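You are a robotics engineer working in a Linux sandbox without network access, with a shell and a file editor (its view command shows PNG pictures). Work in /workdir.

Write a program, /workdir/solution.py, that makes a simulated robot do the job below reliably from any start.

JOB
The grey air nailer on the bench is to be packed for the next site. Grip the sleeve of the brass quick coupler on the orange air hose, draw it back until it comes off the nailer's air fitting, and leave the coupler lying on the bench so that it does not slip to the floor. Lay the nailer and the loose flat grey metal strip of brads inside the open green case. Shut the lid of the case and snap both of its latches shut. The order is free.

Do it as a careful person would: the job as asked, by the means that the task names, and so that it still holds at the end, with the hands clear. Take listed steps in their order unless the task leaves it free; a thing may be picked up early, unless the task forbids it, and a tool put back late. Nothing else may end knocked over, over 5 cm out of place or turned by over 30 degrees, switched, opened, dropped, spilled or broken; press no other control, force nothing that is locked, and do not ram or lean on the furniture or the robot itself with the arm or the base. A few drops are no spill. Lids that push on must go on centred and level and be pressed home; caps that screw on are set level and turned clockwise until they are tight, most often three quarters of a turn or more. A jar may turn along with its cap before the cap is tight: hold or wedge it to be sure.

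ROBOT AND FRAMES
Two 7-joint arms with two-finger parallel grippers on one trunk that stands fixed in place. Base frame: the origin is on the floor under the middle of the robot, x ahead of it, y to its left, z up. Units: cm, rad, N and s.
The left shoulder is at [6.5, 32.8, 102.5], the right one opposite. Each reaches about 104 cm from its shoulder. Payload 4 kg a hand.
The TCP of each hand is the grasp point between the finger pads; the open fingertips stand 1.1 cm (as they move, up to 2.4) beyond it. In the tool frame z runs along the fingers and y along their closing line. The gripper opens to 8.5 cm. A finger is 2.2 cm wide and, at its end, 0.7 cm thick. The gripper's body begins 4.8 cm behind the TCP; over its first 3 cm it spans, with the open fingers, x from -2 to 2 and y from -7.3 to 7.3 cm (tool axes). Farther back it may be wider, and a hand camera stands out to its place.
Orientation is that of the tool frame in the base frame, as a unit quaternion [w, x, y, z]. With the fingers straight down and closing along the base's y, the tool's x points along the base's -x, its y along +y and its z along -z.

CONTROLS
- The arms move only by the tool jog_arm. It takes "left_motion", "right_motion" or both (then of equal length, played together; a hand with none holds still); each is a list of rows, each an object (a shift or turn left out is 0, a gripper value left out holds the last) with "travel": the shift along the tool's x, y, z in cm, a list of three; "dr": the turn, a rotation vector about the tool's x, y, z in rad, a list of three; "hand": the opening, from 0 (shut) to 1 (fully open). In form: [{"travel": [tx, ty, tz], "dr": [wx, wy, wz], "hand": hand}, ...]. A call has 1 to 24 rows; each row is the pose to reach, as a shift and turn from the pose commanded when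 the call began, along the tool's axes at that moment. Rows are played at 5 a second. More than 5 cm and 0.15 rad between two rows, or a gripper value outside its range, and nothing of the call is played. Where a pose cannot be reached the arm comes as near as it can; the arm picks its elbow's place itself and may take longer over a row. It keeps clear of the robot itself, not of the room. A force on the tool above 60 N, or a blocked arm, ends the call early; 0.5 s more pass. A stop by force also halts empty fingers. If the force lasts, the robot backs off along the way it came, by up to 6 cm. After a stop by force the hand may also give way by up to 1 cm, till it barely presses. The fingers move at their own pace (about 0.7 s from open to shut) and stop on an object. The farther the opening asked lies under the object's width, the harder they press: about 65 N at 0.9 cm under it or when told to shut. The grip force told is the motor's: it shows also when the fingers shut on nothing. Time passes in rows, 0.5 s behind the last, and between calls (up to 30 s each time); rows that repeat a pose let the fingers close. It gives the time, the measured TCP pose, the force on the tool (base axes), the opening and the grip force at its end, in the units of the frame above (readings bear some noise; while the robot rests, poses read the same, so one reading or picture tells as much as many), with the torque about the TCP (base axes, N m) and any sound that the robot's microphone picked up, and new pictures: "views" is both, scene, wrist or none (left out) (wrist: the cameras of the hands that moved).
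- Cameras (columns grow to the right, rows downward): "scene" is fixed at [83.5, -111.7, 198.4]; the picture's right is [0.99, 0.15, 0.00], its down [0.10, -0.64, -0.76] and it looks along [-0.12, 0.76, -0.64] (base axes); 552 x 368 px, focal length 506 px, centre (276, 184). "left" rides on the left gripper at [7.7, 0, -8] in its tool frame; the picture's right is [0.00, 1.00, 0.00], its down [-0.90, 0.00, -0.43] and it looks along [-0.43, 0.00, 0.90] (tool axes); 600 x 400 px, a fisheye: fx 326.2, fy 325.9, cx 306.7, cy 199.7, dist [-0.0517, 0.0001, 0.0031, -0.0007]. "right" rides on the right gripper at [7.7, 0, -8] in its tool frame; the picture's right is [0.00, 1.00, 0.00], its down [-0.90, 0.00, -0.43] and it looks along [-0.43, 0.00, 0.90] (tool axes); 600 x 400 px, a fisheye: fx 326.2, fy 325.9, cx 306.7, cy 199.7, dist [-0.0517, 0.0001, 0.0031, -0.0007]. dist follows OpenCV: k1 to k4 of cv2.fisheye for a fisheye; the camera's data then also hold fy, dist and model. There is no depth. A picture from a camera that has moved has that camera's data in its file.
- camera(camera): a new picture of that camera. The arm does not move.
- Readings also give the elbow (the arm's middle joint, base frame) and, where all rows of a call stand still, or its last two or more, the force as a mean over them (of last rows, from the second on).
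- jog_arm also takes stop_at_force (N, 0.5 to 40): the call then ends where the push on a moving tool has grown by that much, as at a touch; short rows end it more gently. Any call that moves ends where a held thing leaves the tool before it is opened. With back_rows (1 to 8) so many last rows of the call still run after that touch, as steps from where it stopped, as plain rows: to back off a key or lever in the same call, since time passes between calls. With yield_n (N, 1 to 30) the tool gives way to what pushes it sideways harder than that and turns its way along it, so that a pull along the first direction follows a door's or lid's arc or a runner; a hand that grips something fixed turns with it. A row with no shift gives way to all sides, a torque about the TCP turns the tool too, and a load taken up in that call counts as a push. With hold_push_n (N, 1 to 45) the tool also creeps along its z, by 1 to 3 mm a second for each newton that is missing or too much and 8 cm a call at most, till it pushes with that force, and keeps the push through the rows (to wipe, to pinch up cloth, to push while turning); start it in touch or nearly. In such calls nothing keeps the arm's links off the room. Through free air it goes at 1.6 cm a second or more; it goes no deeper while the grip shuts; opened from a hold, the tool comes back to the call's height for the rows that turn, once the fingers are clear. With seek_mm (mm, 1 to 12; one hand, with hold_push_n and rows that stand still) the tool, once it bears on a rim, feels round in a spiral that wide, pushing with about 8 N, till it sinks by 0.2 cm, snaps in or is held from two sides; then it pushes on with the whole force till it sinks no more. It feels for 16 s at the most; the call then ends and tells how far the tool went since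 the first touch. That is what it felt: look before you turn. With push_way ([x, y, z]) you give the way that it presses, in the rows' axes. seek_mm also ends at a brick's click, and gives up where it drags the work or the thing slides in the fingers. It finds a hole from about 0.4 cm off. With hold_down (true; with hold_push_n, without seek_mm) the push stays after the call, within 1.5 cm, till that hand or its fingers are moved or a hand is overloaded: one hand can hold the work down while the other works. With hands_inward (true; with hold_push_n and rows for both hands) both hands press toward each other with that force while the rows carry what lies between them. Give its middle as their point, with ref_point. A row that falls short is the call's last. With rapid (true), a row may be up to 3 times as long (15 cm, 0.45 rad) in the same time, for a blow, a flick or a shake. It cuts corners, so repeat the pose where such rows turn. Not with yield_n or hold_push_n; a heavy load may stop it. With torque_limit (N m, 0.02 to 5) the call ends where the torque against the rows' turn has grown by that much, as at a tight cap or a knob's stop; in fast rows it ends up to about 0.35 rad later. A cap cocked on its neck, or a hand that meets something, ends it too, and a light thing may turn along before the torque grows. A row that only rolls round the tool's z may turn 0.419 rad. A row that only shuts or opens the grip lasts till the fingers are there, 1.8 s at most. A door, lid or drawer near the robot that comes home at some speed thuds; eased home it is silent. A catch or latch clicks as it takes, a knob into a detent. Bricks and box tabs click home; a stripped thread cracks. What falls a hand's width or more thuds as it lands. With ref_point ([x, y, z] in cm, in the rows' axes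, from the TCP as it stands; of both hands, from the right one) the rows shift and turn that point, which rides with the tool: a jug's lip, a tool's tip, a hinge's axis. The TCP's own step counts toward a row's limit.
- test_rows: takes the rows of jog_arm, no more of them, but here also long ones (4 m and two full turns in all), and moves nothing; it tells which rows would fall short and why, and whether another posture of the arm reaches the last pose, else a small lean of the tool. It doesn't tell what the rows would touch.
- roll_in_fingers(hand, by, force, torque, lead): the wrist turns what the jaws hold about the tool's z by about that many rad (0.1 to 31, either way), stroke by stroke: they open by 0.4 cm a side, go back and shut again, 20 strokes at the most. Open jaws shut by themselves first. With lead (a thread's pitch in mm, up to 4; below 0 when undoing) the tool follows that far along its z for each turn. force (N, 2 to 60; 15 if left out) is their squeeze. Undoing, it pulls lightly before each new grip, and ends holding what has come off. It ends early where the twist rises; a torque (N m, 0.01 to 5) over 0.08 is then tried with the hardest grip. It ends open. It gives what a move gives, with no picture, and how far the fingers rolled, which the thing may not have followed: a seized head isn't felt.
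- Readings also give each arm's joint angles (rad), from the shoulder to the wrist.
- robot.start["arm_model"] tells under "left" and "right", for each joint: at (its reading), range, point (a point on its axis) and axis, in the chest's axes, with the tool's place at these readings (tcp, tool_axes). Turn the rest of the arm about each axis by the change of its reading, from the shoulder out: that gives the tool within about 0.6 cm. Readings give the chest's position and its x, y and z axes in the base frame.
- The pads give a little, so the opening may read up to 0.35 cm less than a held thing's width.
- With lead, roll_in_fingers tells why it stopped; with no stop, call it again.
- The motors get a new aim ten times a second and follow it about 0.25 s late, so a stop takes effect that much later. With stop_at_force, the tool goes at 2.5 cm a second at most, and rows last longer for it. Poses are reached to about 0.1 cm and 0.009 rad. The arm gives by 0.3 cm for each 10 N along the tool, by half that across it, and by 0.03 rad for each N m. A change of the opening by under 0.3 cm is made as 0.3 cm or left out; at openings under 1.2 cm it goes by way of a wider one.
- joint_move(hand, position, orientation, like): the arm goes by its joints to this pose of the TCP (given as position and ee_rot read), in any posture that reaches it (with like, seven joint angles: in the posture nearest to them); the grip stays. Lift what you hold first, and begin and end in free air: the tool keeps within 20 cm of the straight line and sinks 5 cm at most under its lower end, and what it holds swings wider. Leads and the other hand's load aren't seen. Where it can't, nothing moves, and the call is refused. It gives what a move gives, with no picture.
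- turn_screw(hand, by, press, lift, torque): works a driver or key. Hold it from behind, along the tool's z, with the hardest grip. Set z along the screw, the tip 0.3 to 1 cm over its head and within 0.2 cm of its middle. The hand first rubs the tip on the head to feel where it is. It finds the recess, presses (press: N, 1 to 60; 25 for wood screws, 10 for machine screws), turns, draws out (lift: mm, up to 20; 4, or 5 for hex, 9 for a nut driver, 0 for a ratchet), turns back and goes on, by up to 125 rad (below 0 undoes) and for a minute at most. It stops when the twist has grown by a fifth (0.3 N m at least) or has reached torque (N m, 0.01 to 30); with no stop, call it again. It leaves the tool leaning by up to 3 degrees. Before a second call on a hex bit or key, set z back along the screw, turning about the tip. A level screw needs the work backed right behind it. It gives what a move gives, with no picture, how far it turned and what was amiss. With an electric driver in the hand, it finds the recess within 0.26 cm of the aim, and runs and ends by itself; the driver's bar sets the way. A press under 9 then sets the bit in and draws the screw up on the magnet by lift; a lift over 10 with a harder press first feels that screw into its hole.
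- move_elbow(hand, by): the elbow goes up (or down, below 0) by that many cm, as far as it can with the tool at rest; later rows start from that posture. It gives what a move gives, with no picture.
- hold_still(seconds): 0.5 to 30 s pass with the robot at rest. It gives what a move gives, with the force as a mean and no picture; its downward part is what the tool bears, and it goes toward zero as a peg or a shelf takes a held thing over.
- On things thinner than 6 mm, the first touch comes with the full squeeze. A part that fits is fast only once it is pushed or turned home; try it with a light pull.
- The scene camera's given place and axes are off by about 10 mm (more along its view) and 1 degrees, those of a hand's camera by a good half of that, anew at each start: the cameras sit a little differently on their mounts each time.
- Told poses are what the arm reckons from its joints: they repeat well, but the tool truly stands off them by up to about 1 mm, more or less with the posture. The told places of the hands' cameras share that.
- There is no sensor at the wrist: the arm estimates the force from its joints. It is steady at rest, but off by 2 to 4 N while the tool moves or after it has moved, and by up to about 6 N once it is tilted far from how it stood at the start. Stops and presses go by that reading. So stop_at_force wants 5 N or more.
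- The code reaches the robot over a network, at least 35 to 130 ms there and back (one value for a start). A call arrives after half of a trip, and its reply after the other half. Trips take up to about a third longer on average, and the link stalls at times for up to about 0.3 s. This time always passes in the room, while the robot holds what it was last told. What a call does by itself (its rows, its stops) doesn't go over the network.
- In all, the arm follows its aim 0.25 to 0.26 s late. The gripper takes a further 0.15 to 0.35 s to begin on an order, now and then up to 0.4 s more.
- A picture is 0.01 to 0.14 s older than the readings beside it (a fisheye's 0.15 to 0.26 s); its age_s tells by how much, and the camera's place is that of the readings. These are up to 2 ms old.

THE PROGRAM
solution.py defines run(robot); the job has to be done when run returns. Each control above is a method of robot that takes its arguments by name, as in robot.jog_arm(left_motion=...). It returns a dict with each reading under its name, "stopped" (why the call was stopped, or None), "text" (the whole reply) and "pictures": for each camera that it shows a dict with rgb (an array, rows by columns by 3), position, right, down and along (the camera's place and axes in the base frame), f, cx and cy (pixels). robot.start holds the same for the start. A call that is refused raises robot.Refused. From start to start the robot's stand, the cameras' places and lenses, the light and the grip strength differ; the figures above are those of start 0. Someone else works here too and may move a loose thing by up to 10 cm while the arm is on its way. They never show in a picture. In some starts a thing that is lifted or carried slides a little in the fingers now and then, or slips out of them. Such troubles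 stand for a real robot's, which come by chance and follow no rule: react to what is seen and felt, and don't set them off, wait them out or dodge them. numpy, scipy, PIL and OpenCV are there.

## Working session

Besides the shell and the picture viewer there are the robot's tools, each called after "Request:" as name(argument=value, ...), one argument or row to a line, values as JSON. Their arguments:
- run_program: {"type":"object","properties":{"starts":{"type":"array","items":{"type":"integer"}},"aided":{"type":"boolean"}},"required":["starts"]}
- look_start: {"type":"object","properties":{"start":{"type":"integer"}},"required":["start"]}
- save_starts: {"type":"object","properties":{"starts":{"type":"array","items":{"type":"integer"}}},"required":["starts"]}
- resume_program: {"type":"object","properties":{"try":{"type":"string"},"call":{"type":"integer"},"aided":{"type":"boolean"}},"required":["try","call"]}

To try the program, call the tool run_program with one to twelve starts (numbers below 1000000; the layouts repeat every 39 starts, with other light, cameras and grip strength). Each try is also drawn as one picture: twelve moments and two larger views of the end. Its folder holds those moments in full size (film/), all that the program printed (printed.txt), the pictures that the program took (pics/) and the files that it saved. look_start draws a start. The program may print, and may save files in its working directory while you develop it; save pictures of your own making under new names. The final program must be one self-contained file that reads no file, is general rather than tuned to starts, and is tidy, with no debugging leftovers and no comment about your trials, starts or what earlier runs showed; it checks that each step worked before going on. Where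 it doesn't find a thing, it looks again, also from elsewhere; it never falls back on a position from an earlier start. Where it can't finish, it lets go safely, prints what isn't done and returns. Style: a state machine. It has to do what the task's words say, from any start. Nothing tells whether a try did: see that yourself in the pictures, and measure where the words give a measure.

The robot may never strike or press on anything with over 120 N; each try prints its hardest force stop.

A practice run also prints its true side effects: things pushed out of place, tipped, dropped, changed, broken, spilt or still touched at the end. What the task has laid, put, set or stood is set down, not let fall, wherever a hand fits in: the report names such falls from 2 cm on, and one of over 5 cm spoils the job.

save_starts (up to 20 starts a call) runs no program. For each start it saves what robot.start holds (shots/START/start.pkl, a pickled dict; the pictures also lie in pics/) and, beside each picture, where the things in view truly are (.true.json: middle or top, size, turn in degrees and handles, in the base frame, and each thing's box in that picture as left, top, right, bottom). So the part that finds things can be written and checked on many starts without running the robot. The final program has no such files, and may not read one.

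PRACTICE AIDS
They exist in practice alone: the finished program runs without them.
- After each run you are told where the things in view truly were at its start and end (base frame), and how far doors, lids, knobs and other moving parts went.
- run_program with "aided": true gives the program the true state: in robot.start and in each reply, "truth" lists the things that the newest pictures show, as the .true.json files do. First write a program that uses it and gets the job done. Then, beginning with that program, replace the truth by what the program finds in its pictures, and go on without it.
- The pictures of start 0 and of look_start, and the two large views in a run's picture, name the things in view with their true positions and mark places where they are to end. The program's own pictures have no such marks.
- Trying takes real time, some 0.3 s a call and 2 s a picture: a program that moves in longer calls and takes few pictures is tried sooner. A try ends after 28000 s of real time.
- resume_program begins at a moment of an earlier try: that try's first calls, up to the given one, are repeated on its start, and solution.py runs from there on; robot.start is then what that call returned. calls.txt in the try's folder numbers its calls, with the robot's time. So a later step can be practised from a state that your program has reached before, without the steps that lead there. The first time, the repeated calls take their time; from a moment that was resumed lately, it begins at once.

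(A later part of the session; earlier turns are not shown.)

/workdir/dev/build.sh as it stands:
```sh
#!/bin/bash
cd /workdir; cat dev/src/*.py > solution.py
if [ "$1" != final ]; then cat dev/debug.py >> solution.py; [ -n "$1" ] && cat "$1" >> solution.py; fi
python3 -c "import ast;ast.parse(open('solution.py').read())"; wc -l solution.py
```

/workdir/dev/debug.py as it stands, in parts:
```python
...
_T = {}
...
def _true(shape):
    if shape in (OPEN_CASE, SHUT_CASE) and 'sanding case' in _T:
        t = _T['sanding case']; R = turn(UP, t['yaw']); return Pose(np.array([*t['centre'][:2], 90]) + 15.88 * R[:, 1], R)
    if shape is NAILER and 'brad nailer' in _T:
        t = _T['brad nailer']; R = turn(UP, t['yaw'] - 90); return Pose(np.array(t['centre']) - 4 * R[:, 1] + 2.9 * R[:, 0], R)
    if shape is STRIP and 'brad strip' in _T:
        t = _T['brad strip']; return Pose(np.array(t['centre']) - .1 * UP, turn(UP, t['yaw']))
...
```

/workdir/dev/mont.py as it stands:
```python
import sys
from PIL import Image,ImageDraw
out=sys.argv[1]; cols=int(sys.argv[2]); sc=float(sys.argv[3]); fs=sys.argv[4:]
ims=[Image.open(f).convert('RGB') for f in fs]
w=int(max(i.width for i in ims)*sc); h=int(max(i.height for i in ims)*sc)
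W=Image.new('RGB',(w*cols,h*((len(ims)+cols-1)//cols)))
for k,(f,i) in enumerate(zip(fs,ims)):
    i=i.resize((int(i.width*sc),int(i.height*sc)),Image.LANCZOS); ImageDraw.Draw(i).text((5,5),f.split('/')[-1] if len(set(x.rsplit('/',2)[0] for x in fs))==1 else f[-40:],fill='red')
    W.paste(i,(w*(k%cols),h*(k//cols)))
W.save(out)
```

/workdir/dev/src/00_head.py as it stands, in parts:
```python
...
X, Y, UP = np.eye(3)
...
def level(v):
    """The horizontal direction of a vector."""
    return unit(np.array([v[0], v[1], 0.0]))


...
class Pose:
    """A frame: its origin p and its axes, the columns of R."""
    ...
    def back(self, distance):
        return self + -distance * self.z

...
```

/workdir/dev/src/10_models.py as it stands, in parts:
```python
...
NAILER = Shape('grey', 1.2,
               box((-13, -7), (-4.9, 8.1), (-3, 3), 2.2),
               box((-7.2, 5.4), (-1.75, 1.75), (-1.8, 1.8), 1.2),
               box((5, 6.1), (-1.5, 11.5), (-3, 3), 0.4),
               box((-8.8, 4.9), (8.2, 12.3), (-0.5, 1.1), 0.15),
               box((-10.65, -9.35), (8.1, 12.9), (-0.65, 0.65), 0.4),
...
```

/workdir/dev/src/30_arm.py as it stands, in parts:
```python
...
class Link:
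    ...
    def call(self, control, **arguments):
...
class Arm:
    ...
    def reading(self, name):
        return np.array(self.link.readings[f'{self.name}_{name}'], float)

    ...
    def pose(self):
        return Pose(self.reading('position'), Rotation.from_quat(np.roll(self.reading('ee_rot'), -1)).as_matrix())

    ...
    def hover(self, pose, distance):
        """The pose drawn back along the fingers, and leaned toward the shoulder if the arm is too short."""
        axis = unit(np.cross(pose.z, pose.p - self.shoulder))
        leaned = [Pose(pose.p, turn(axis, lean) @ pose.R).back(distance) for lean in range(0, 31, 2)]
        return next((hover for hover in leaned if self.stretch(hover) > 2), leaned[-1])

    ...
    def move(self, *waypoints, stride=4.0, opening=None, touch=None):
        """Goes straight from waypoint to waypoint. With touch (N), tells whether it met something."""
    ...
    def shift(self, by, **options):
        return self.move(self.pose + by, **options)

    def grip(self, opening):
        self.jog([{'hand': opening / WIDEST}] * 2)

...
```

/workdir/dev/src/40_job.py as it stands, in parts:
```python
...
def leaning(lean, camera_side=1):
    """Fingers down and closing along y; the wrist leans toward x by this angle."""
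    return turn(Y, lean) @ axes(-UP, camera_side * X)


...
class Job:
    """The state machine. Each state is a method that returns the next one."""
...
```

View /workdir/runs/013_start0/film.png

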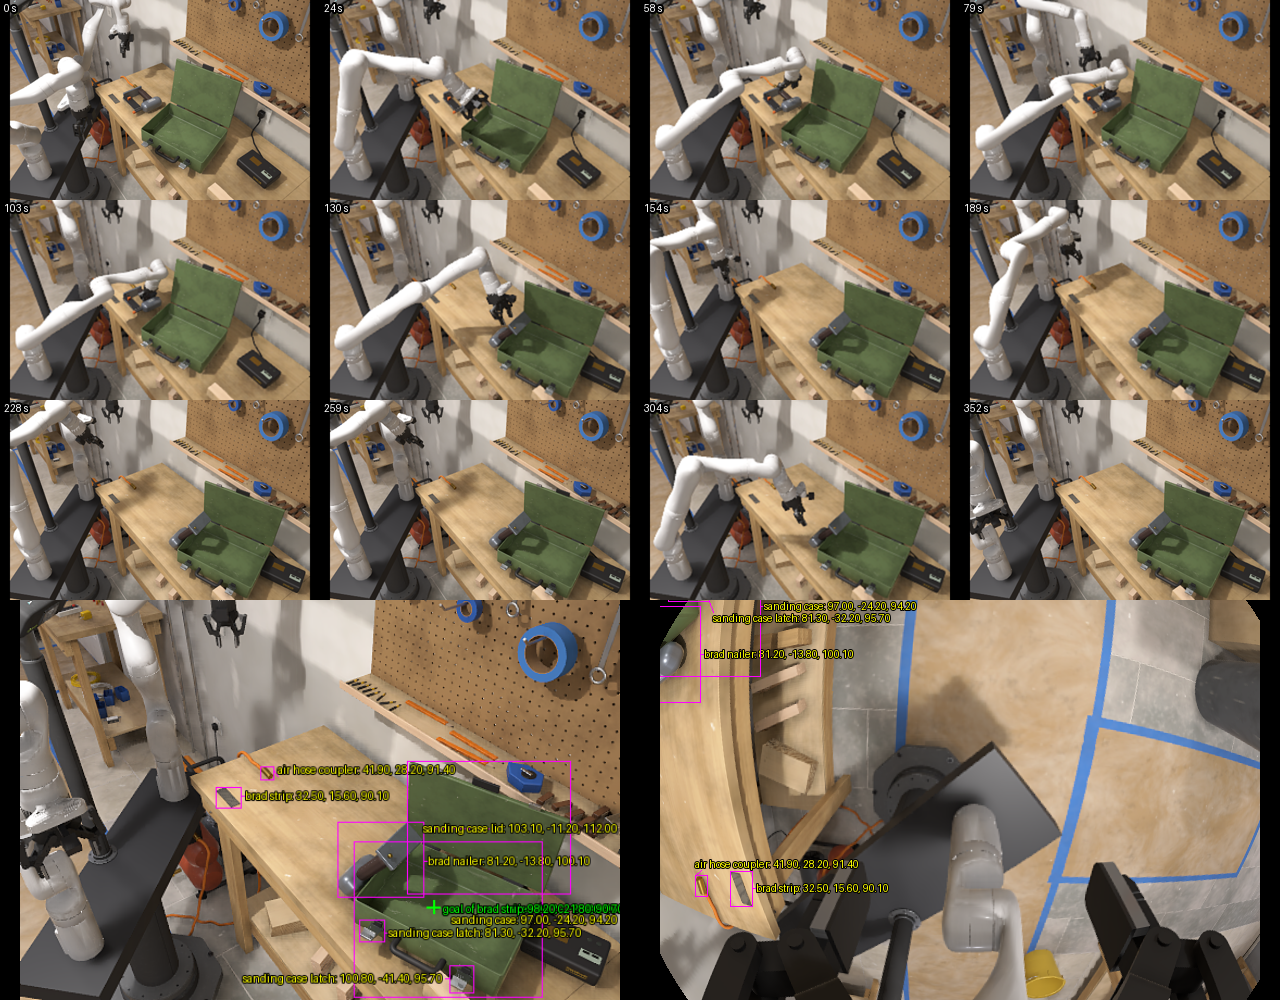

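```bash
cd /workdir && ls runs; for r in runs/00[2-6]*; do echo $r; grep -n -i "nailer\|torque\| T=" $r/printed.txt | cut -c1-220 | head -14; done; cat dev/e2.py | head -70
```

```text
003_start1
004_start1
005_start1
006_start1
007_start1
008_start1
009_start1
010_start1
011_start1
012_start0
013_start0
runs/003_start1
1:<class 'list'> [{'name': 'air hose coupler', 'centre': [44.5, -8.5, 93.0], 'size': [2.2, 2.1, 4.5], 'yaw': -180.0, 'tilt': 90, 'foot_top_z': [92.0, 94.0]}, {'name': 'brad nailer', 'centre': [40.5, -20.9, 93.0], 'size':
2:[1]  t=1.5 right p=[44.0, -19.91, 107.97] F=[0.7, 0.6, -0.4] T=[-0.12, 0.1, -0.15] w=8.53 g=0.1 q=[-1.962, -0.611, -1.559, 1.473, -0.611, 1.658, -2.796] stop=None
4:[2]  t=3.4 right p=[46.0, -9.07, 103.12] F=[1.0, 0.0, -1.4] T=[0.01, 0.19, -0.16] w=8.53 g=0.0 q=[-1.915, -0.777, -1.646, 1.389, -0.775, 1.646, -2.978] stop=None
6:[3]  t=5.3 right p=[33.1, -7.05, 100.04] F=[-0.1, -0.4, 0.0] T=[0.08, 0.1, -0.2] w=8.53 g=0.0 q=[-1.492, -0.88, -1.306, 1.751, -0.841, 1.655, -2.913] stop=None
8:[4]  t=6.8 right p=[33.07, -7.01, 100.04] F=[-0.2, -1.0, 0.3] T=[0.19, -0.05, -0.19] w=4.03 g=0.1 q=[-1.491, -0.881, -1.306, 1.751, -0.843, 1.655, -2.915] stop=None
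10:[5]  t=8.2 right p=[33.07, -7.01, 100.04] F=[-0.2, -1.1, -0.2] T=[0.2, -0.05, -0.2] w=0.0 g=40.6 q=[-1.491, -0.881, -1.306, 1.751, -0.843, 1.655, -2.915] stop=None
12:[6]  t=9.4 right p=[33.05, -7.05, 113.03] F=[-1.3, -0.5, -0.9] T=[0.13, -0.05, -0.3] w=8.15 g=0.0 q=[-1.518, -0.737, -1.213, 1.405, -0.735, 1.93, -3.037] stop=None
14:[7]  t=13.0 right p=[35.88, -55.29, 124.34] F=[-0.8, 0.7, -1.1] T=[-0.05, -0.01, -0.21] w=8.49 g=0.0 q=[-3.065, -0.405, -1.712, 0.981, -0.456, 2.053, -1.728] stop=None
16:[8]  t=14.6 right p=[24.03, -53.93, 107.85] F=[-0.2, 0.2, -1.6] T=[0.05, -0.05, 0.0] w=8.49 g=0.1 q=[-2.36, -0.241, -1.171, 1.806, -0.229, 1.435, -1.599] stop=None
18:[9]  t=17.7 right p=[24.0, -54.05, 107.97] F=[-0.2, 0.5, -1.6] T=[-0.01, -0.07, -0.08] w=8.49 g=0.0 q=[-2.793, -0.644, -1.045, 1.801, -0.553, 1.684, -2.618] stop=None
20:[10]  t=19.0 right p=[20.06, -61.98, 103.96] F=[-0.3, 1.9, 1.0] T=[0.11, 0.08, -0.09] w=8.49 g=0.1 q=[-2.609, -0.663, -0.771, 2.236, -0.855, 1.073, -2.248] stop=None
22:[11]  t=23.2 right p=[29.99, -59.99, 124.95] F=[0.8, 0.8, -1.1] T=[-0.22, 0.1, -0.2] w=8.49 g=0.0 q=[-1.466, 0.262, -0.948, 0.995, 0.234, 1.976, -2.194] stop=None
24:[12]  t=24.9 right p=[44.94, -58.02, 128.0] F=[0.5, -0.3, -0.5] T=[-0.06, 0.14, -0.05] w=8.49 g=0.0 q=[-1.609, 0.323, -1.066, 1.051, -0.199, 1.553, -2.244] stop=None
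26:dict_keys(['stopped', 'text', 'clock', 'left_position', 'left_ee_rot', 'left_force', 'left_torque', 'left_width', 'left_gripper_force', 'left_joint angles', 'left_elbow', 'right_position', 'right_ee_rot', 'right_force
runs/004_start1
3:[1] jmove t=6.4 right p=[44.5, -19.44, 108.19] F=[-0.3, -0.4, -0.7] T=[0.16, -0.07, -0.07] w=8.53 g=0.0 q=[0.29, 0.237, -0.058, 1.47, 0.012, 1.44, -1.92] stop=None
5:[2]  t=7.7 right p=[44.51, -19.44, 108.2] F=[-0.4, -0.4, -0.5] T=[0.14, -0.09, -0.07] w=6.51 g=0.0 q=[0.288, 0.237, -0.059, 1.47, 0.012, 1.44, -1.92] stop=None
6:[3]  t=8.9 right p=[44.51, -19.51, 97.2] F=[0.1, 0.1, -0.5] T=[0.0, 0.02, -0.14] w=6.51 g=0.0 q=[0.293, 0.316, -0.052, 1.73, 0.016, 1.101, -1.922] stop=None
7:[4]  t=11.1 right p=[44.51, -19.52, 93.18] F=[0.1, 0.0, -1.5] T=[-0.02, 0.0, -0.02] w=6.51 g=0.0 q=[0.297, 0.365, -0.047, 1.803, 0.017, 0.979, -1.923] stop=None
8:[5]  t=12.9 right p=[44.47, -19.5, 93.2] F=[-2.9, 0.9, -0.5] T=[-0.03, -0.75, -0.07] w=3.6 g=54.9 q=[0.298, 0.361, -0.047, 1.808, 0.021, 0.974, -1.927] stop=None
11:[6] jmove t=19.9 left p=[44.47, -4.55, 106.47] F=[1.3, 0.2, 1.3] T=[0.14, 0.35, 0.02] w=8.53 g=0.1 q=[0.557, 0.433, -0.152, 1.283, -0.148, 1.264, -2.225] stop=None
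13:[7]  t=21.2 left p=[44.46, -4.55, 106.48] F=[1.6, 0.2, 1.3] T=[0.14, 0.38, 0.02] w=5.05 g=0.0 q=[0.557, 0.433, -0.152, 1.283, -0.148, 1.264, -2.225] stop=None
14:[8]  t=22.2 left p=[44.52, -6.96, 97.95] F=[-0.6, 0.2, 0.6] T=[0.07, -0.08, 0.09] w=5.05 g=0.0 q=[0.597, 0.52, -0.147, 1.422, -0.148, 1.031, -2.222] stop=None
15:[9]  t=24.4 left p=[44.47, -8.01, 93.83] F=[-0.3, 0.0, 0.4] T=[0.06, -0.02, 0.0] w=5.05 g=0.1 q=[0.618, 0.576, -0.141, 1.468, -0.15, 0.932, -2.22] stop=None
16:[10]  t=25.9 left p=[44.45, -7.97, 93.86] F=[-1.7, -1.2, 0.6] T=[0.22, 0.13, -0.12] w=2.17 g=55.8 q=[0.616, 0.576, -0.143, 1.468, -0.15, 0.934, -2.217] stop=None
17:[11]  t=26.7 left p=[44.4, -7.85, 93.86] F=[-2.4, -5.7, 0.5] T=[0.29, -0.12, -0.09] w=2.17 g=55.5 q=[0.614, 0.572, -0.143, 1.473, -0.152, 0.93, -2.217] stop=None
19:[12]  t=27.4 left p=[44.37, -7.63, 93.86] F=[-0.1, -8.9, 0.4] T=[0.37, 0.03, 0.09] w=2.17 g=56.0 q=[0.611, 0.569, -0.143, 1.48, -0.154, 0.929, -2.211] stop=None
21:[13]  t=28.2 left p=[44.33, -7.42, 93.86] F=[-1.1, -13.1, -0.3] T=[0.28, -0.06, 0.03] w=2.17 g=55.7 q=[0.607, 0.565, -0.143, 1.487, -0.155, 0.923, -2.208] stop=None
23:[14]  t=28.9 left p=[44.3, -7.2, 93.86] F=[1.2, -15.1, -0.1] T=[0.12, 0.06, -0.07] w=2.17 g=55.2 q=[0.604, 0.56, -0.143, 1.496, -0.157, 0.918, -2.204] stop=None
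runs/005_start1
3:[1] jmove t=10.3 right p=[28.98, -6.98, 105.98] F=[0.3, -0.6, -0.7] T=[0.03, 0.01, -0.1] w=8.53 g=0.0 q=[0.536, 0.115, -0.349, 1.7, 0.044, 1.333, 0.675] stop=None
5:[2]  t=11.7 right p=[28.99, -6.99, 105.99] F=[0.3, -0.6, -0.7] T=[0.05, 0.0, -0.12] w=4.65 g=0.0 q=[0.536, 0.115, -0.349, 1.7, 0.044, 1.333, 0.675] stop=None
6:[3]  t=12.9 right p=[29.01, -7.01, 93.5] F=[-0.2, 0.5, -0.3] T=[0.0, -0.08, -0.03] w=4.59 g=0.0 q=[0.621, 0.248, -0.272, 1.977, 0.086, 0.929, 0.63] stop=None
7:[4]  t=14.4 right p=[28.99, -7.0, 92.16] F=[-0.6, -0.3, 0.4] T=[-0.01, 0.01, 0.05] w=4.65 g=0.2 q=[0.625, 0.269, -0.271, 2.004, 0.096, 0.881, 0.621] stop=stopped in row 1 (right hand): the force on the tool changed by 
9:[5]  t=15.5 right p=[29.0, -6.98, 92.16] F=[-1.0, 0.3, -0.3] T=[-0.03, -0.04, 0.04] w=4.65 g=0.2 q=[0.625, 0.269, -0.271, 2.004, 0.096, 0.88, 0.621] stop=None
10:[6]  t=16.3 right p=[29.02, -6.99, 92.25] F=[-0.8, -0.1, -0.1] T=[0.11, -0.06, -0.12] w=4.65 g=0.0 q=[0.625, 0.267, -0.271, 2.002, 0.096, 0.883, 0.62] stop=None
11:[7]  t=17.6 right p=[28.98, -6.9, 92.59] F=[-2.1, -0.8, 6.7] T=[0.06, 0.01, -0.16] w=2.45 g=0.4 q=[0.623, 0.262, -0.272, 1.997, 0.093, 0.892, 0.623] stop=None
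13:[8]  t=18.4 right p=[28.94, -7.04, 95.3] F=[-1.0, -0.2, -1.6] T=[0.03, -0.04, -0.19] w=2.45 g=0.0 q=[0.613, 0.216, -0.279, 1.95, 0.075, 0.984, 0.641] stop=None
15:[9]  t=19.3 right p=[29.0, -7.07, 103.0] F=[0.5, 0.4, 0.1] T=[-0.06, 0.08, -0.19] w=2.39 g=0.1 q=[0.592, 0.129, -0.286, 1.782, 0.042, 1.234, 0.677] stop=None
17:[10]  t=22.6 right p=[35.58, -50.56, 102.75] F=[-0.4, -0.2, -2.2] T=[0.06, -0.06, -0.15] w=2.45 g=0.1 q=[-0.161, 0.112, 0.428, 1.812, -0.051, 1.229, 0.923] stop=None
19:[11]  t=23.6 right p=[35.5, -50.59, 94.2] F=[-0.8, 1.2, -1.0] T=[-0.08, -0.11, -0.08] w=2.45 g=0.1 q=[-0.195, 0.218, 0.417, 1.993, -0.11, 0.953, 0.986] stop=None
20:[12]  t=25.1 right p=[35.63, -50.63, 92.79] F=[0.5, -0.6, -0.3] T=[0.1, 0.03, -0.06] w=2.45 g=0.1 q=[-0.204, 0.243, 0.41, 2.018, -0.124, 0.904, 1.0] stop=stopped in row 1 (right hand): the force on the tool changed by
23:[13]  t=27.2 right p=[35.48, -50.62, 92.78] F=[-0.1, -0.7, 0.3] T=[0.12, -0.08, -0.14] w=4.25 g=0.0 q=[-0.206, 0.241, 0.412, 2.023, -0.124, 0.902, 1.002] stop=None
24:[14]  t=28.7 right p=[35.5, -50.57, 106.83] F=[-0.8, 0.6, -1.9] T=[-0.01, -0.18, -0.11] w=4.25 g=0.2 q=[-0.169, 0.08, 0.41, 1.71, -0.033, 1.358, 0.904] stop=None
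runs/006_start1
3:[1] jmove t=10.3 right p=[28.96, -7.01, 106.0] F=[1.5, -0.4, -0.9] T=[0.09, 0.13, -0.18] w=8.53 g=0.1 q=[0.606, 0.108, -0.262, 1.702, 0.024, 1.335, 0.702] stop=None
5:[2]  t=11.7 right p=[28.96, -7.02, 106.0] F=[1.2, -0.4, -0.8] T=[0.09, 0.08, -0.19] w=4.65 g=0.0 q=[0.606, 0.108, -0.262, 1.702, 0.024, 1.335, 0.702] stop=None
6:[3]  t=12.9 right p=[28.97, -7.04, 93.43] F=[-0.1, 0.5, -0.1] T=[0.0, -0.07, -0.04] w=4.65 g=0.0 q=[0.62, 0.248, -0.267, 1.979, 0.075, 0.927, 0.649] stop=None
7:[4]  t=14.3 right p=[29.02, -6.99, 92.17] F=[-0.7, 0.5, 0.4] T=[-0.13, -0.1, 0.0] w=4.65 g=0.6 q=[0.623, 0.269, -0.265, 2.002, 0.086, 0.881, 0.639] stop=stopped in row 1 (right hand): the force on the tool changed by a
8:[5]  t=15.5 right p=[29.02, -6.99, 92.17] F=[-0.5, 0.6, -0.3] T=[-0.12, -0.04, 0.01] w=4.65 g=0.0 q=[0.621, 0.269, -0.265, 2.002, 0.086, 0.881, 0.641] stop=None
9:[6]  t=16.3 right p=[29.05, -6.99, 92.15] F=[-1.6, -0.7, 6.7] T=[-0.22, -0.07, -0.06] w=4.65 g=0.2 q=[0.625, 0.269, -0.265, 2.004, 0.089, 0.878, 0.634] stop=None
10:[7]  t=18.0 right p=[29.05, -6.93, 92.26] F=[-0.8, -0.4, 7.3] T=[-0.03, -0.04, -0.1] w=3.69 g=0.0 q=[0.627, 0.265, -0.265, 2.002, 0.091, 0.881, 0.632] stop=None
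12:[8]  t=19.7 right p=[28.98, -6.88, 92.57] F=[-1.7, 0.1, 15.5] T=[-0.1, 0.05, -0.19] w=2.2 g=2.7 q=[0.625, 0.258, -0.267, 2.002, 0.086, 0.885, 0.637] stop=None
14:[9]  t=20.5 right p=[29.03, -6.98, 94.91] F=[0.0, 0.5, -0.6] T=[0.0, -0.02, -0.3] w=2.48 g=0.6 q=[0.613, 0.225, -0.274, 1.953, 0.072, 0.97, 0.653] stop=stopped in row 1 (right hand): the held thing left the tool; the 
16:[10]  t=21.5 right p=[28.96, -7.04, 103.01] F=[-0.7, 1.2, -1.5] T=[-0.21, -0.12, -0.25] w=2.45 g=0.0 q=[0.592, 0.131, -0.283, 1.78, 0.037, 1.236, 0.689] stop=None
18:[11]  t=24.0 right p=[35.37, -50.74, 102.79] F=[0.1, 0.8, -1.3] T=[-0.15, 0.11, -0.05] w=2.45 g=0.1 q=[-0.161, 0.115, 0.436, 1.806, -0.052, 1.239, 0.927] stop=None
20:[12]  t=25.0 right p=[35.35, -50.66, 94.31] F=[0.4, -0.4, -0.9] T=[-0.04, 0.1, -0.04] w=2.45 g=0.1 q=[-0.19, 0.215, 0.424, 1.995, -0.106, 0.955, 0.983] stop=None
21:[13]  t=26.6 right p=[35.44, -50.68, 92.79] F=[-0.4, 0.9, 0.4] T=[-0.09, 0.0, -0.17] w=2.45 g=0.1 q=[-0.201, 0.239, 0.417, 2.023, -0.122, 0.902, 0.998] stop=stopped in row 1 (right hand): the force on the tool changed
23:[14]  t=27.7 right p=[35.35, -50.59, 92.82] F=[-0.8, 0.3, 0.0] T=[-0.02, -0.16, -0.18] w=4.25 g=0.0 q=[-0.199, 0.237, 0.417, 2.026, -0.12, 0.901, 0.997] stop=None
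def run(robot):
    b=Bot(robot); pl=Plan(b); piv,C,ca,no,N,ua=world(b,pl); u=N[:,0]; v=N[:,1]
    Rn=down(ua+180); g=no-1.5*u+0.2*UP
    Rc=down(ca); drop=piv+C@[-1.5,-9.3,3.7]
    Rl=down(ua,15); s=no+9.8*u
    pl.travel('right',[(g+15*UP,Rn),(g,Rn),(g+12*UP,Rn),(drop+11*UP,Rc),(drop,Rc)])
    b.grip('right',6.5,views='wrist')
    b.go('right',g+4*UP,Rn,views='wrist')
    b.go('right',g,Rn,stop_at_force=10)
    b.grip('right',0,views='wrist')
    pl.travel('left',[(s-14*Rl[:,2],Rl),(s,Rl),(s+5*u,Rl),(s-12*u,Rl)])
    b.grip('left',5,views='both')
    b.go('left',s-5*Rl[:,2],Rl,views='wrist')
    b.go('left',s-0.9*Rl[:,2],Rl,stop_at_force=10)
    b.grip('left',0,views='both')
    for i in range(8):
        r=b.by('left',0.4*u); print('        R',r['right_force'],r['right_position'])
    r=b.by('left',2*u,views='both'); show(r,'coupler','brad nailer')
    b.take(robot.hold_still(seconds=1),['left','right'])
    p=b.cmd['left'][0].copy(); 
    r=b.by('left',-2.2*UP,stop_at_force=6,views='both'); show(r,'coupler','brad nailer')
    b.grip('left',4.5)
    r=b.by('left',-12*Rl[:,2],views='wrist'); show(r,'coupler','brad nailer')
    b.take(robot.hold_still(seconds=5),['left','right'])
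    r=b.pic('left'); show(r,'coupler','brad nailer')
    r=b.by('right',2*UP,views='wrist'); show(r,'coupler','brad nailer')
    b.take(robot.hold_still(seconds=1),['right'])
    r=b.by('right',10*UP,views='both'); show(r,'coupler','brad nailer')
    r=b.go('right',drop+11*UP,Rc,step=3,rstep=0.08,views='both'); show(r,'coupler','brad nailer')
    b.go('right',drop+2*UP,Rc,step=2)
    r=b.go('right',drop-1*UP,Rc,stop_at_force=10,views='both'); show(r,'coupler','brad nailer')
    b.grip('right',6.5)
    r=b.by('right',15*UP,views='both'); show(r,'coupler','brad nailer')
    r=b.pic('left'); show(r,'coupler','brad nailer')
```

```bash
cd /workdir && ls runs/013_start0/pics | head -30; head -5 runs/013_start0/calls.txt | cut -c1-300; python3 dev/mont.py view/m.png 2 1.0 runs/013_start0/pics/023_right.png runs/013_start0/pics/027_right.png runs/013_start0/pics/049_right.png runs/013_start0/pics/051_scene.png
```

```text
000_left.json
000_left.png
000_right.json
000_right.png
000_scene.json
000_scene.png
002_scene.json
002_scene.png
009_right.json
009_right.png
013_right.json
013_right.png
017_right.json
017_right.png
021_right.json
021_right.png
025_right.json
025_right.png
030_right.json
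030_right.png
035_right.json
035_right.png
054_left.json
054_left.png
064_right.json
064_right.png
066_scene.json
066_scene.png
079_right.json
079_right.png
1 1.1 s hold_still
2 1.2 s camera
3 10.0 s joint_move
4 13.2 s joint_move
5 16.1 s joint_moveTraceback (most recent call last):
  File "/workdir/dev/mont.py", line 4, in <module>
    ims=[Image.open(f).convert('RGB') for f in fs]
         ~~~~~~~~~~^^^
    fp = builtins.open(filename, "rb")
FileNotFoundError: [Errno 2] No such file or directory: 'runs/013_start0/pics/023_right.png'
```

```bash
cd /workdir && tail -32 runs/004_start1/printed.txt | sed -E 's/ q=\[[^]]*\]//' | cut -c1-250; python3 dev/mont.py view/m.png 2 1.0 runs/013_start0/pics/030_right.png runs/013_start0/pics/035_right.png runs/013_start0/pics/064_right.png runs/013_start0/pics/066_scene.png
```

```text
[23]  t=38.6 left p=[44.45, 0.42, 104.21] F=[0.8, 0.3, 0.0] T=[-0.03, 0.07, -0.09] w=4.53 g=0.0 stop=None
     truth air hose coupler [44.5, -3.4, 91.4] 180.0 82 None
     truth brad nailer [40.5, -20.9, 93.0] -180.0 90 None
[24]  t=44.2 left p=[44.44, 0.39, 104.18] F=[0.8, 0.4, 0.0] T=[-0.01, 0.07, -0.05] w=4.5 g=0.0 stop=None
[24]  t=44.2 right p=[44.46, -19.52, 92.95] F=[-1.1, -1.5, -0.5] T=[0.33, -0.42, -0.21] w=3.6 g=54.7 stop=None
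     >> ['taken']
   pic 25 left
     truth air hose coupler [44.5, -3.4, 91.4] 180.0 82 None
     truth brad nailer [40.5, -20.9, 93.0] -180.0 90 None
[26]  t=45.0 right p=[44.48, -19.51, 94.83] F=[-0.1, 1.3, -14.3] T=[0.28, -0.27, -0.17] w=3.6 g=53.9 stop=None
     truth air hose coupler [44.5, -3.4, 91.4] 180.0 82 None
     truth brad nailer [40.5, -20.9, 94.8] 180.0 89 None
[27]  t=46.5 right p=[44.47, -19.56, 95.08] F=[0.3, 1.3, -12.5] T=[0.28, -0.24, -0.16] w=3.6 g=54.3 stop=None
[28]  t=47.7 right p=[44.45, -19.5, 105.15] F=[-0.5, 0.8, -12.9] T=[0.43, -0.37, -0.24] w=3.56 g=53.9 stop=None
     truth air hose coupler [44.5, -3.4, 91.4] 180.0 82 None
     truth brad nailer [40.5, -20.9, 105.2] 180.0 90 None
[29]  t=51.0 right p=[45.25, -56.46, 104.39] F=[0.1, 0.2, -10.9] T=[0.5, -0.13, -0.13] w=3.6 g=54.3 stop=None
     truth air hose coupler [44.5, -3.4, 91.4] 180.0 82 None
     truth brad nailer [41.9, -59.0, 104.4] -162.0 90 None
[30]  t=52.5 right p=[45.33, -56.37, 95.87] F=[0.9, 2.6, -2.5] T=[-0.53, -0.26, -0.01] w=3.6 g=54.2 stop=None
[31]  t=53.9 right p=[45.24, -56.5, 94.75] F=[-1.8, 0.8, -12.0] T=[0.42, -0.31, -0.21] w=3.56 g=54.8 stop=stopped in row 1 (right hand): the force on the tool changed by as much as was asked; the commanded pose now lies on the row's line, as far alon
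     >> ["stopped in row 1 (right hand): the force on the tool changed by as much as was asked; the commanded pose now lies on the row's line, as far along as the tool got"]
     truth air hose coupler [44.5, -3.4, 91.4] 180.0 82 None
     truth brad nailer [41.9, -59.2, 94.7] -162.0 84 None
[32]  t=55.6 right p=[45.34, -56.52, 94.91] F=[-0.8, 0.1, -1.4] T=[0.12, -0.17, -0.14] w=6.51 g=0.1 stop=None
[33]  t=57.0 right p=[45.24, -56.48, 109.91] F=[-0.6, -0.4, -2.4] T=[0.05, -0.15, -0.19] w=6.51 g=0.0 stop=None
     truth air hose coupler [44.5, -3.4, 91.4] 180.0 82 None
     truth brad nailer [41.9, -59.1, 93.4] -162.0 90 None
     >> ['taken']
   pic 34 left
     truth air hose coupler [44.5, -3.4, 91.4] 180.0 82 None
     truth brad nailer [41.9, -59.1, 93.4] -162.0 90 None
```

View /workdir/view/m.png

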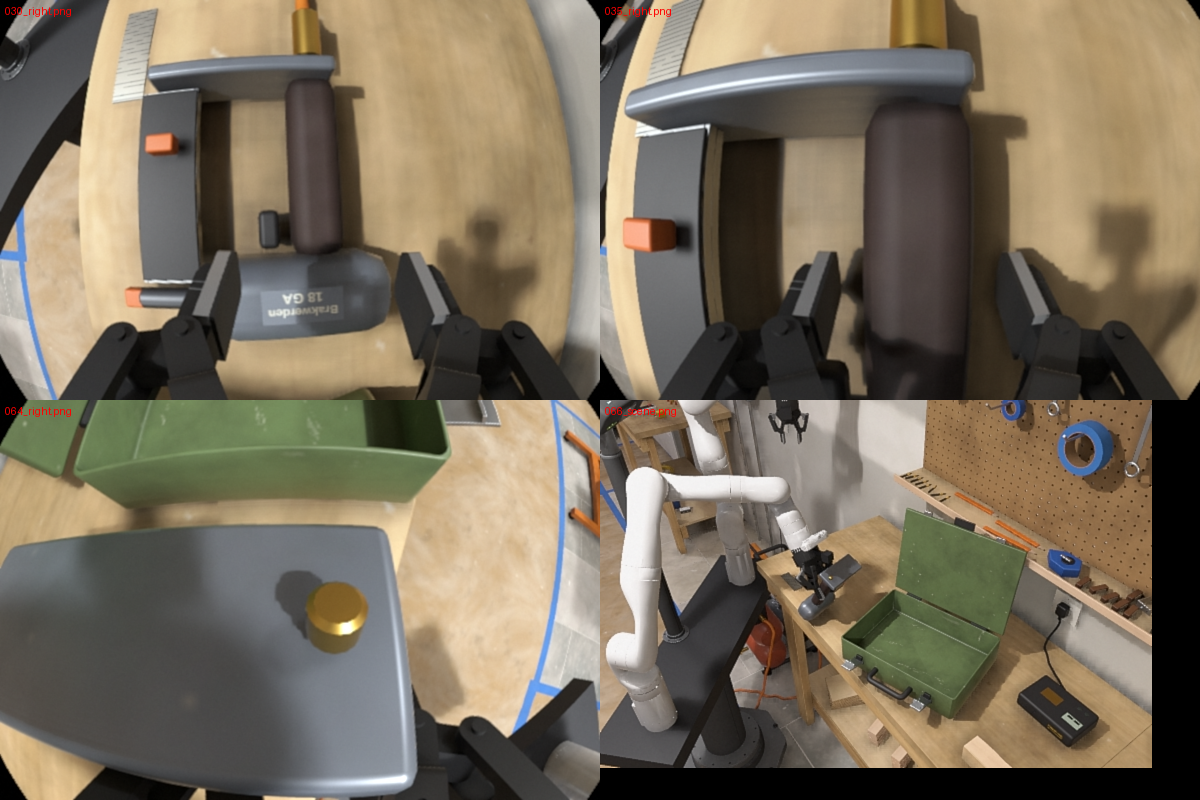

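```bash
cd /workdir && cat > dev/x1.py <<'E'

def run(robot):
    J=Job(robot); r=J.right
    J.link.call('hold_still',seconds=0.5); J.link.call('camera',camera='scene')
    for lean,u0,dz in [(-28,-2.2,0.3),(-28,-1.5,0.3),(-28,-1.5,0.9),(-28,-1.5,-0.5),(-14,-1.5,0.3),(0,-1.5,0.3),(0,-0.5,0.3),(0,0.5,0.3),(0,-1.5,-0.5),(0,-1.5,0.9),(0,-2.5,0.3)]:
        r.grip(5.2)
        N=_true(NAILER); N.p[2]=93
        g=N@Pose((u0,0,0),leaning(lean,1)).back(dz)
        r.move(g); J.link.call('hold_still',seconds=0.5); T0=r.reading('torque'); F0=r.force
        r.grip(0)
        r.move(g+2.5*UP,stride=1)
        J.link.call('hold_still',seconds=2)
        t=_T['brad nailer']
        print(lean,u0,dz,'tilt',t['tilt'],t['centre'],'F',r.force-F0,'T uvz',(r.reading('torque')-T0)@N.R,r.opening,r.reading('gripper_force'))
        r.move(g,stride=1)
E
dev/build.sh dev/x1.py
```

```text
1147 solution.py
```

Request:
resume_program(
  try="013_start0",
  call=44,
  aided=true,
)

```text
start 0: the program ran to its end; ended at 233 s after 79 calls; force stops 0; side effects: nailer is still touched; picture: runs/014_start0/film.png
truly, at the start (base frame, cm): air hose coupler middle [44.6, 25.4, 93.0], turned -135.0 degrees; brad nailer middle [50.5, 13.9, 93.0], turned -135.0 degrees; sanding case middle [77.3, -14.4, 94.2], turned -27.0 degrees; brad strip middle [32.5, 15.6, 90.1], turned 135.0 degrees; sanding case lid middle [85.8, 2.4, 111.7], turned to 100.0 degrees (shut 0.0, open 100.0); sanding case latch middle [61.3, -21.9, 95.7], turned to 70.0 degrees (shut 0.0, open 70.0); sanding case latch middle [80.6, -31.7, 95.7], turned to 70.0 degrees (shut 0.0, open 70.0); nailer magazine cover middle [44.9, 10.5, 93.8], slid to 0.0 (shut 0.0, open 12.5); nailer trigger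 middle [52.7, 12.7, 93.0], slid to -0.0 (shut 0.0, open 0.7); driver bit middle [71.6, 34.6, 121.5], turned 43.0 degrees; driver bit middle [74.5, 30.6, 121.5], turned 42.0 degrees; nailer safety nose middle [48.8, 2.1, 93.0], slid to -0.0 (shut 0.0, open 0.7); driver bit middle [79.0, 26.2, 121.5], turned 21.0 degrees
truly, at the end (base frame, cm): air hose coupler middle [41.9, 28.2, 91.4], turned -135.0 degrees; brad nailer middle [49.9, 13.1, 93.0], turned -135.0 degrees; sanding case middle [77.3, -14.4, 94.2], turned -27.0 degrees; brad strip middle [32.5, 15.6, 90.1], turned 135.0 degrees; sanding case lid middle [85.8, 2.4, 111.7], turned to 100.0 degrees (shut 0.0, open 100.0); sanding case latch middle [61.3, -21.9, 95.7], turned to 70.0 degrees (shut 0.0, open 70.0); sanding case latch middle [80.6, -31.7, 95.7], turned to 70.0 degrees (shut 0.0, open 70.0); nailer trigger middle [52.1, 12.0, 93.0], slid to -0.0 (shut 0.0, open 0.7); nailer magazine cover middle [44.3, 9.8, 93.8], slid to 0.0 (shut 0.0, open 12.5); nailer safety nose middle [48.2, 1.4, 93.0], slid to -0.0 (shut 0.0, open 0.7); driver bit middle [74.5, 30.6, 121.5], turned 42.0 degrees; driver bit middle [71.6, 34.6, 121.5], turned 43.0 degrees; driver bit middle [79.0, 26.2, 121.5], turned 21.0 degrees
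truly, parts that move: sanding case lid turns from 0 (shut) to 100 (open) degrees: 100 at the start, 100 to 100 on the way, 100 at the end; sanding case latch turns from 0 (shut) to 70 (open) degrees: 70 at the start, 70 to 70 on the way, 70 at the end; sanding case latch turns from 0 (shut) to 70 (open) degrees: 70 at the start, 70 to 70 on the way, 70 at the end; nailer magazine cover slides from 0 (shut) to 125 (open) mm: 0 at the start, 0 to 0 on the way, 0 at the end; nailer trigger slides from 0 (shut) to 7 (open) mm: -0 at the start, -0 to -0 on the way, -0 at the end; nailer safety nose slides from 0 (shut) to 7 (open) mm: -0 at the start, -0 to -0 on the way, -0 at the end
-28 -2.2 0.3 tilt 86 [50.6, 14.0, 95.3] F [ -1.1   0.6 -12.5] T uvz [-0.37 -0.23  0.04] 3.6 65.1
-28 -1.5 0.3 tilt 77 [50.5, 13.7, 95.1] F [ -0.6  -1.9 -12.3] T uvz [-0.35 -0.49 -0.04] 3.6 64.3
-28 -1.5 0.9 tilt 88 [50.5, 14.0, 95.6] F [ -0.1   0.6 -11. ] T uvz [-0.14 -0.33  0.23] 3.6 64.7
-28 -1.5 -0.5 tilt 90 [50.2, 14.1, 95.0] F [ -0.8   0.3 -10.9] T uvz [-0.2  -0.24 -0.05] 3.6 58.4
-14 -1.5 0.3 tilt 78 [50.5, 13.9, 95.0] F [ 1.1 -0.1 -8.2] T uvz [-0.28 -0.34 -0.09] 3.6 65.1
0 -1.5 0.3 tilt 90 [50.4, 14.0, 95.4] F [  1.1  -0.6 -11. ] T uvz [-0.21 -0.66  0.04] 3.6 65.2
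0 -0.5 0.3 tilt 88 [50.4, 13.8, 95.7] F [ -1.3   0.  -11.5] T uvz [-0.33 -0.47  0.01] 3.6 65.1
0 0.5 0.3 tilt 79 [50.4, 13.5, 94.9] F [ 0.2  0.2 -8.5] T uvz [-0.13 -0.55  0.05] 3.6 64.9
0 -1.5 -0.5 tilt 90 [49.9, 13.7, 95.5] F [  0.6   0.3 -11.9] T uvz [-0.22 -0.44  0.12] 3.56 63.9
0 -1.5 0.9 tilt 89 [50.0, 13.5, 95.4] F [ -1.4   0.7 -11.7] T uvz [-0.41 -0.15 -0.1 ] 3.6 65.1
0 -2.5 0.3 tilt 89 [50.0, 13.3, 95.4] F [  0.   -0.3 -11. ] T uvz [-0.36 -0.45 -0.1 ] 3.6 64.7
```

```bash
cd /workdir && cat > dev/x1.py <<'E'

def run(robot):
    J=Job(robot); r=J.right
    J.link.call('hold_still',seconds=0.5); J.link.call('camera',camera='scene')
    def trial(lean,u0,dz,v0=0):
        r.grip(5.0 if not v0 else 5.6)
        N=_true(NAILER); N.p[2]=93
        g=N@Pose((u0,v0,0),leaning(lean,1)).back(dz)
        r.move(g)
        r.grip(0)
        r.move(g+2.8*UP,g+2.8*UP,g+2.8*UP,g+2.8*UP,g+2.8*UP,stride=1.5)
        t=dict(_T['brad nailer']); w=r.opening
        r.move(g,stride=1.5)
        return t['tilt'],round(t['centre'][2]-95.8,1),w
    r.grip(5); r.shift(5*UP-2*level(r.pose.p-r.shoulder))
    N=_true(NAILER); r.move(N@Pose((-4,10.25,6),leaning(0,1)),opening=5.6)
    for lean,dz in [(0,0.3),(0,-0.3),(0,1.0),(-28,0.3)]:
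        print('magazine',lean,dz,trial(lean,-4,dz,10.25))
    r.grip(5.6); r.shift(6*UP); N=_true(NAILER); r.move(r.hover(N@Pose((-1.5,0,0),leaning(0,1)),6))
    for lean in (0,-15,-28):
      for dz in (-0.3,0,0.3,0.7,1.2):
        out=[]
        for u0 in (-2.0,-1,0,1):
            out.append(trial(lean,u0,dz)[0])
            if out[-1]<84: break
        print(lean,dz,out)
E
dev/build.sh dev/x1.py
```

```text
1158 solution.py
```

Request:
resume_program(
  try="013_start0",
  call=44,
  aided=true,
)

```text
start 0: the program ran to its end; ended at 474 s after 223 calls; force stops 0; side effects: nailer is still touched; picture: runs/015_start0/film.png
truly, at the start (base frame, cm): air hose coupler middle [44.6, 25.4, 93.0], turned -135.0 degrees; brad nailer middle [50.5, 13.9, 93.0], turned -135.0 degrees; sanding case middle [77.3, -14.4, 94.2], turned -27.0 degrees; brad strip middle [32.5, 15.6, 90.1], turned 135.0 degrees; sanding case lid middle [85.8, 2.4, 111.7], turned to 100.0 degrees (shut 0.0, open 100.0); sanding case latch middle [61.3, -21.9, 95.7], turned to 70.0 degrees (shut 0.0, open 70.0); sanding case latch middle [80.6, -31.7, 95.7], turned to 70.0 degrees (shut 0.0, open 70.0); nailer magazine cover middle [44.9, 10.5, 93.8], slid to 0.0 (shut 0.0, open 12.5); nailer trigger middle [52.7, 12.7, 93.0], slid to -0.0 (shut 0.0, open 0.7); driver bit middle [71.6, 34.6, 121.5], turned 43.0 degrees; driver bit middle [74.5, 30.6, 121.5], turned 42.0 degrees; nailer safety nose middle [48.8, 2.1, 93.0], slid to -0.0 (shut 0.0, open 0.7); driver bit middle [79.0, 26.2, 121.5], turned 21.0 degrees
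truly, at the end (base frame, cm): air hose coupler middle [41.9, 28.2, 91.4], turned -135.0 degrees; brad nailer middle [49.1, 11.6, 93.3], turned -133.0 degrees; sanding case middle [77.3, -14.4, 94.2], turned -27.0 degrees; brad strip middle [32.5, 15.6, 90.1], turned 135.0 degrees; sanding case lid middle [85.8, 2.4, 111.7], turned to 100.0 degrees (shut 0.0, open 100.0); sanding case latch middle [61.3, -21.9, 95.7], turned to 70.0 degrees (shut 0.0, open 70.0); sanding case latch middle [80.6, -31.7, 95.7], turned to 70.0 degrees (shut 0.0, open 70.0); nailer magazine cover middle [43.6, 8.1, 94.1], slid to 0.01 (shut 0.0, open 12.5); nailer safety nose middle [47.7, -0.2, 93.1], slid to -0.0 (shut 0.0, open 0.7); driver bit middle [71.6, 34.6, 121.5], turned 43.0 degrees; driver bit middle [74.5, 30.6, 121.5], turned 42.0 degrees; driver bit middle [79.0, 26.2, 121.5], turned 21.0 degrees
truly, parts that move: sanding case lid turns from 0 (shut) to 100 (open) degrees: 100 at the start, 100 to 100 on the way, 100 at the end; sanding case latch turns from 0 (shut) to 70 (open) degrees: 70 at the start, 70 to 70 on the way, 70 at the end; sanding case latch turns from 0 (shut) to 70 (open) degrees: 70 at the start, 70 to 70 on the way, 70 at the end; nailer magazine cover slides from 0 (shut) to 125 (open) mm: 0 at the start, 0 to 0.1 on the way, 0.1 at the end; nailer trigger slides from 0 (shut) to 7 (open) mm: -0 at the start, -0 to -0 on the way, -0 at the end; nailer safety nose slides from 0 (shut) to 7 (open) mm: -0 at the start, -0 to -0 on the way, -0 at the end
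magazine 0 0.3 (90, -0.1, 4.37)
magazine 0 -0.3 (90, -0.1, 4.37)
magazine 0 1.0 (90, 0.0, 4.4)
magazine -28 0.3 (82, -0.9, 4.4)
0 -0.3 [90, 90, 90, 79]
0 0 [89, 89, 79]
0 0.3 [92, 89, 90, 78]
0 0.7 [90, 89, 78]
0 1.2 [90, 89, 80]
-15 -0.3 [90, 89, 80]
-15 0 [77]
-15 0.3 [90, 77]
-15 0.7 [86, 90, 78]
-15 1.2 [91, 89, 77]
-28 -0.3 [90, 80]
-28 0 [79]
-28 0.3 [77]
-28 0.7 [88, 84, 77]
-28 1.2 [89, 88, 79]
```

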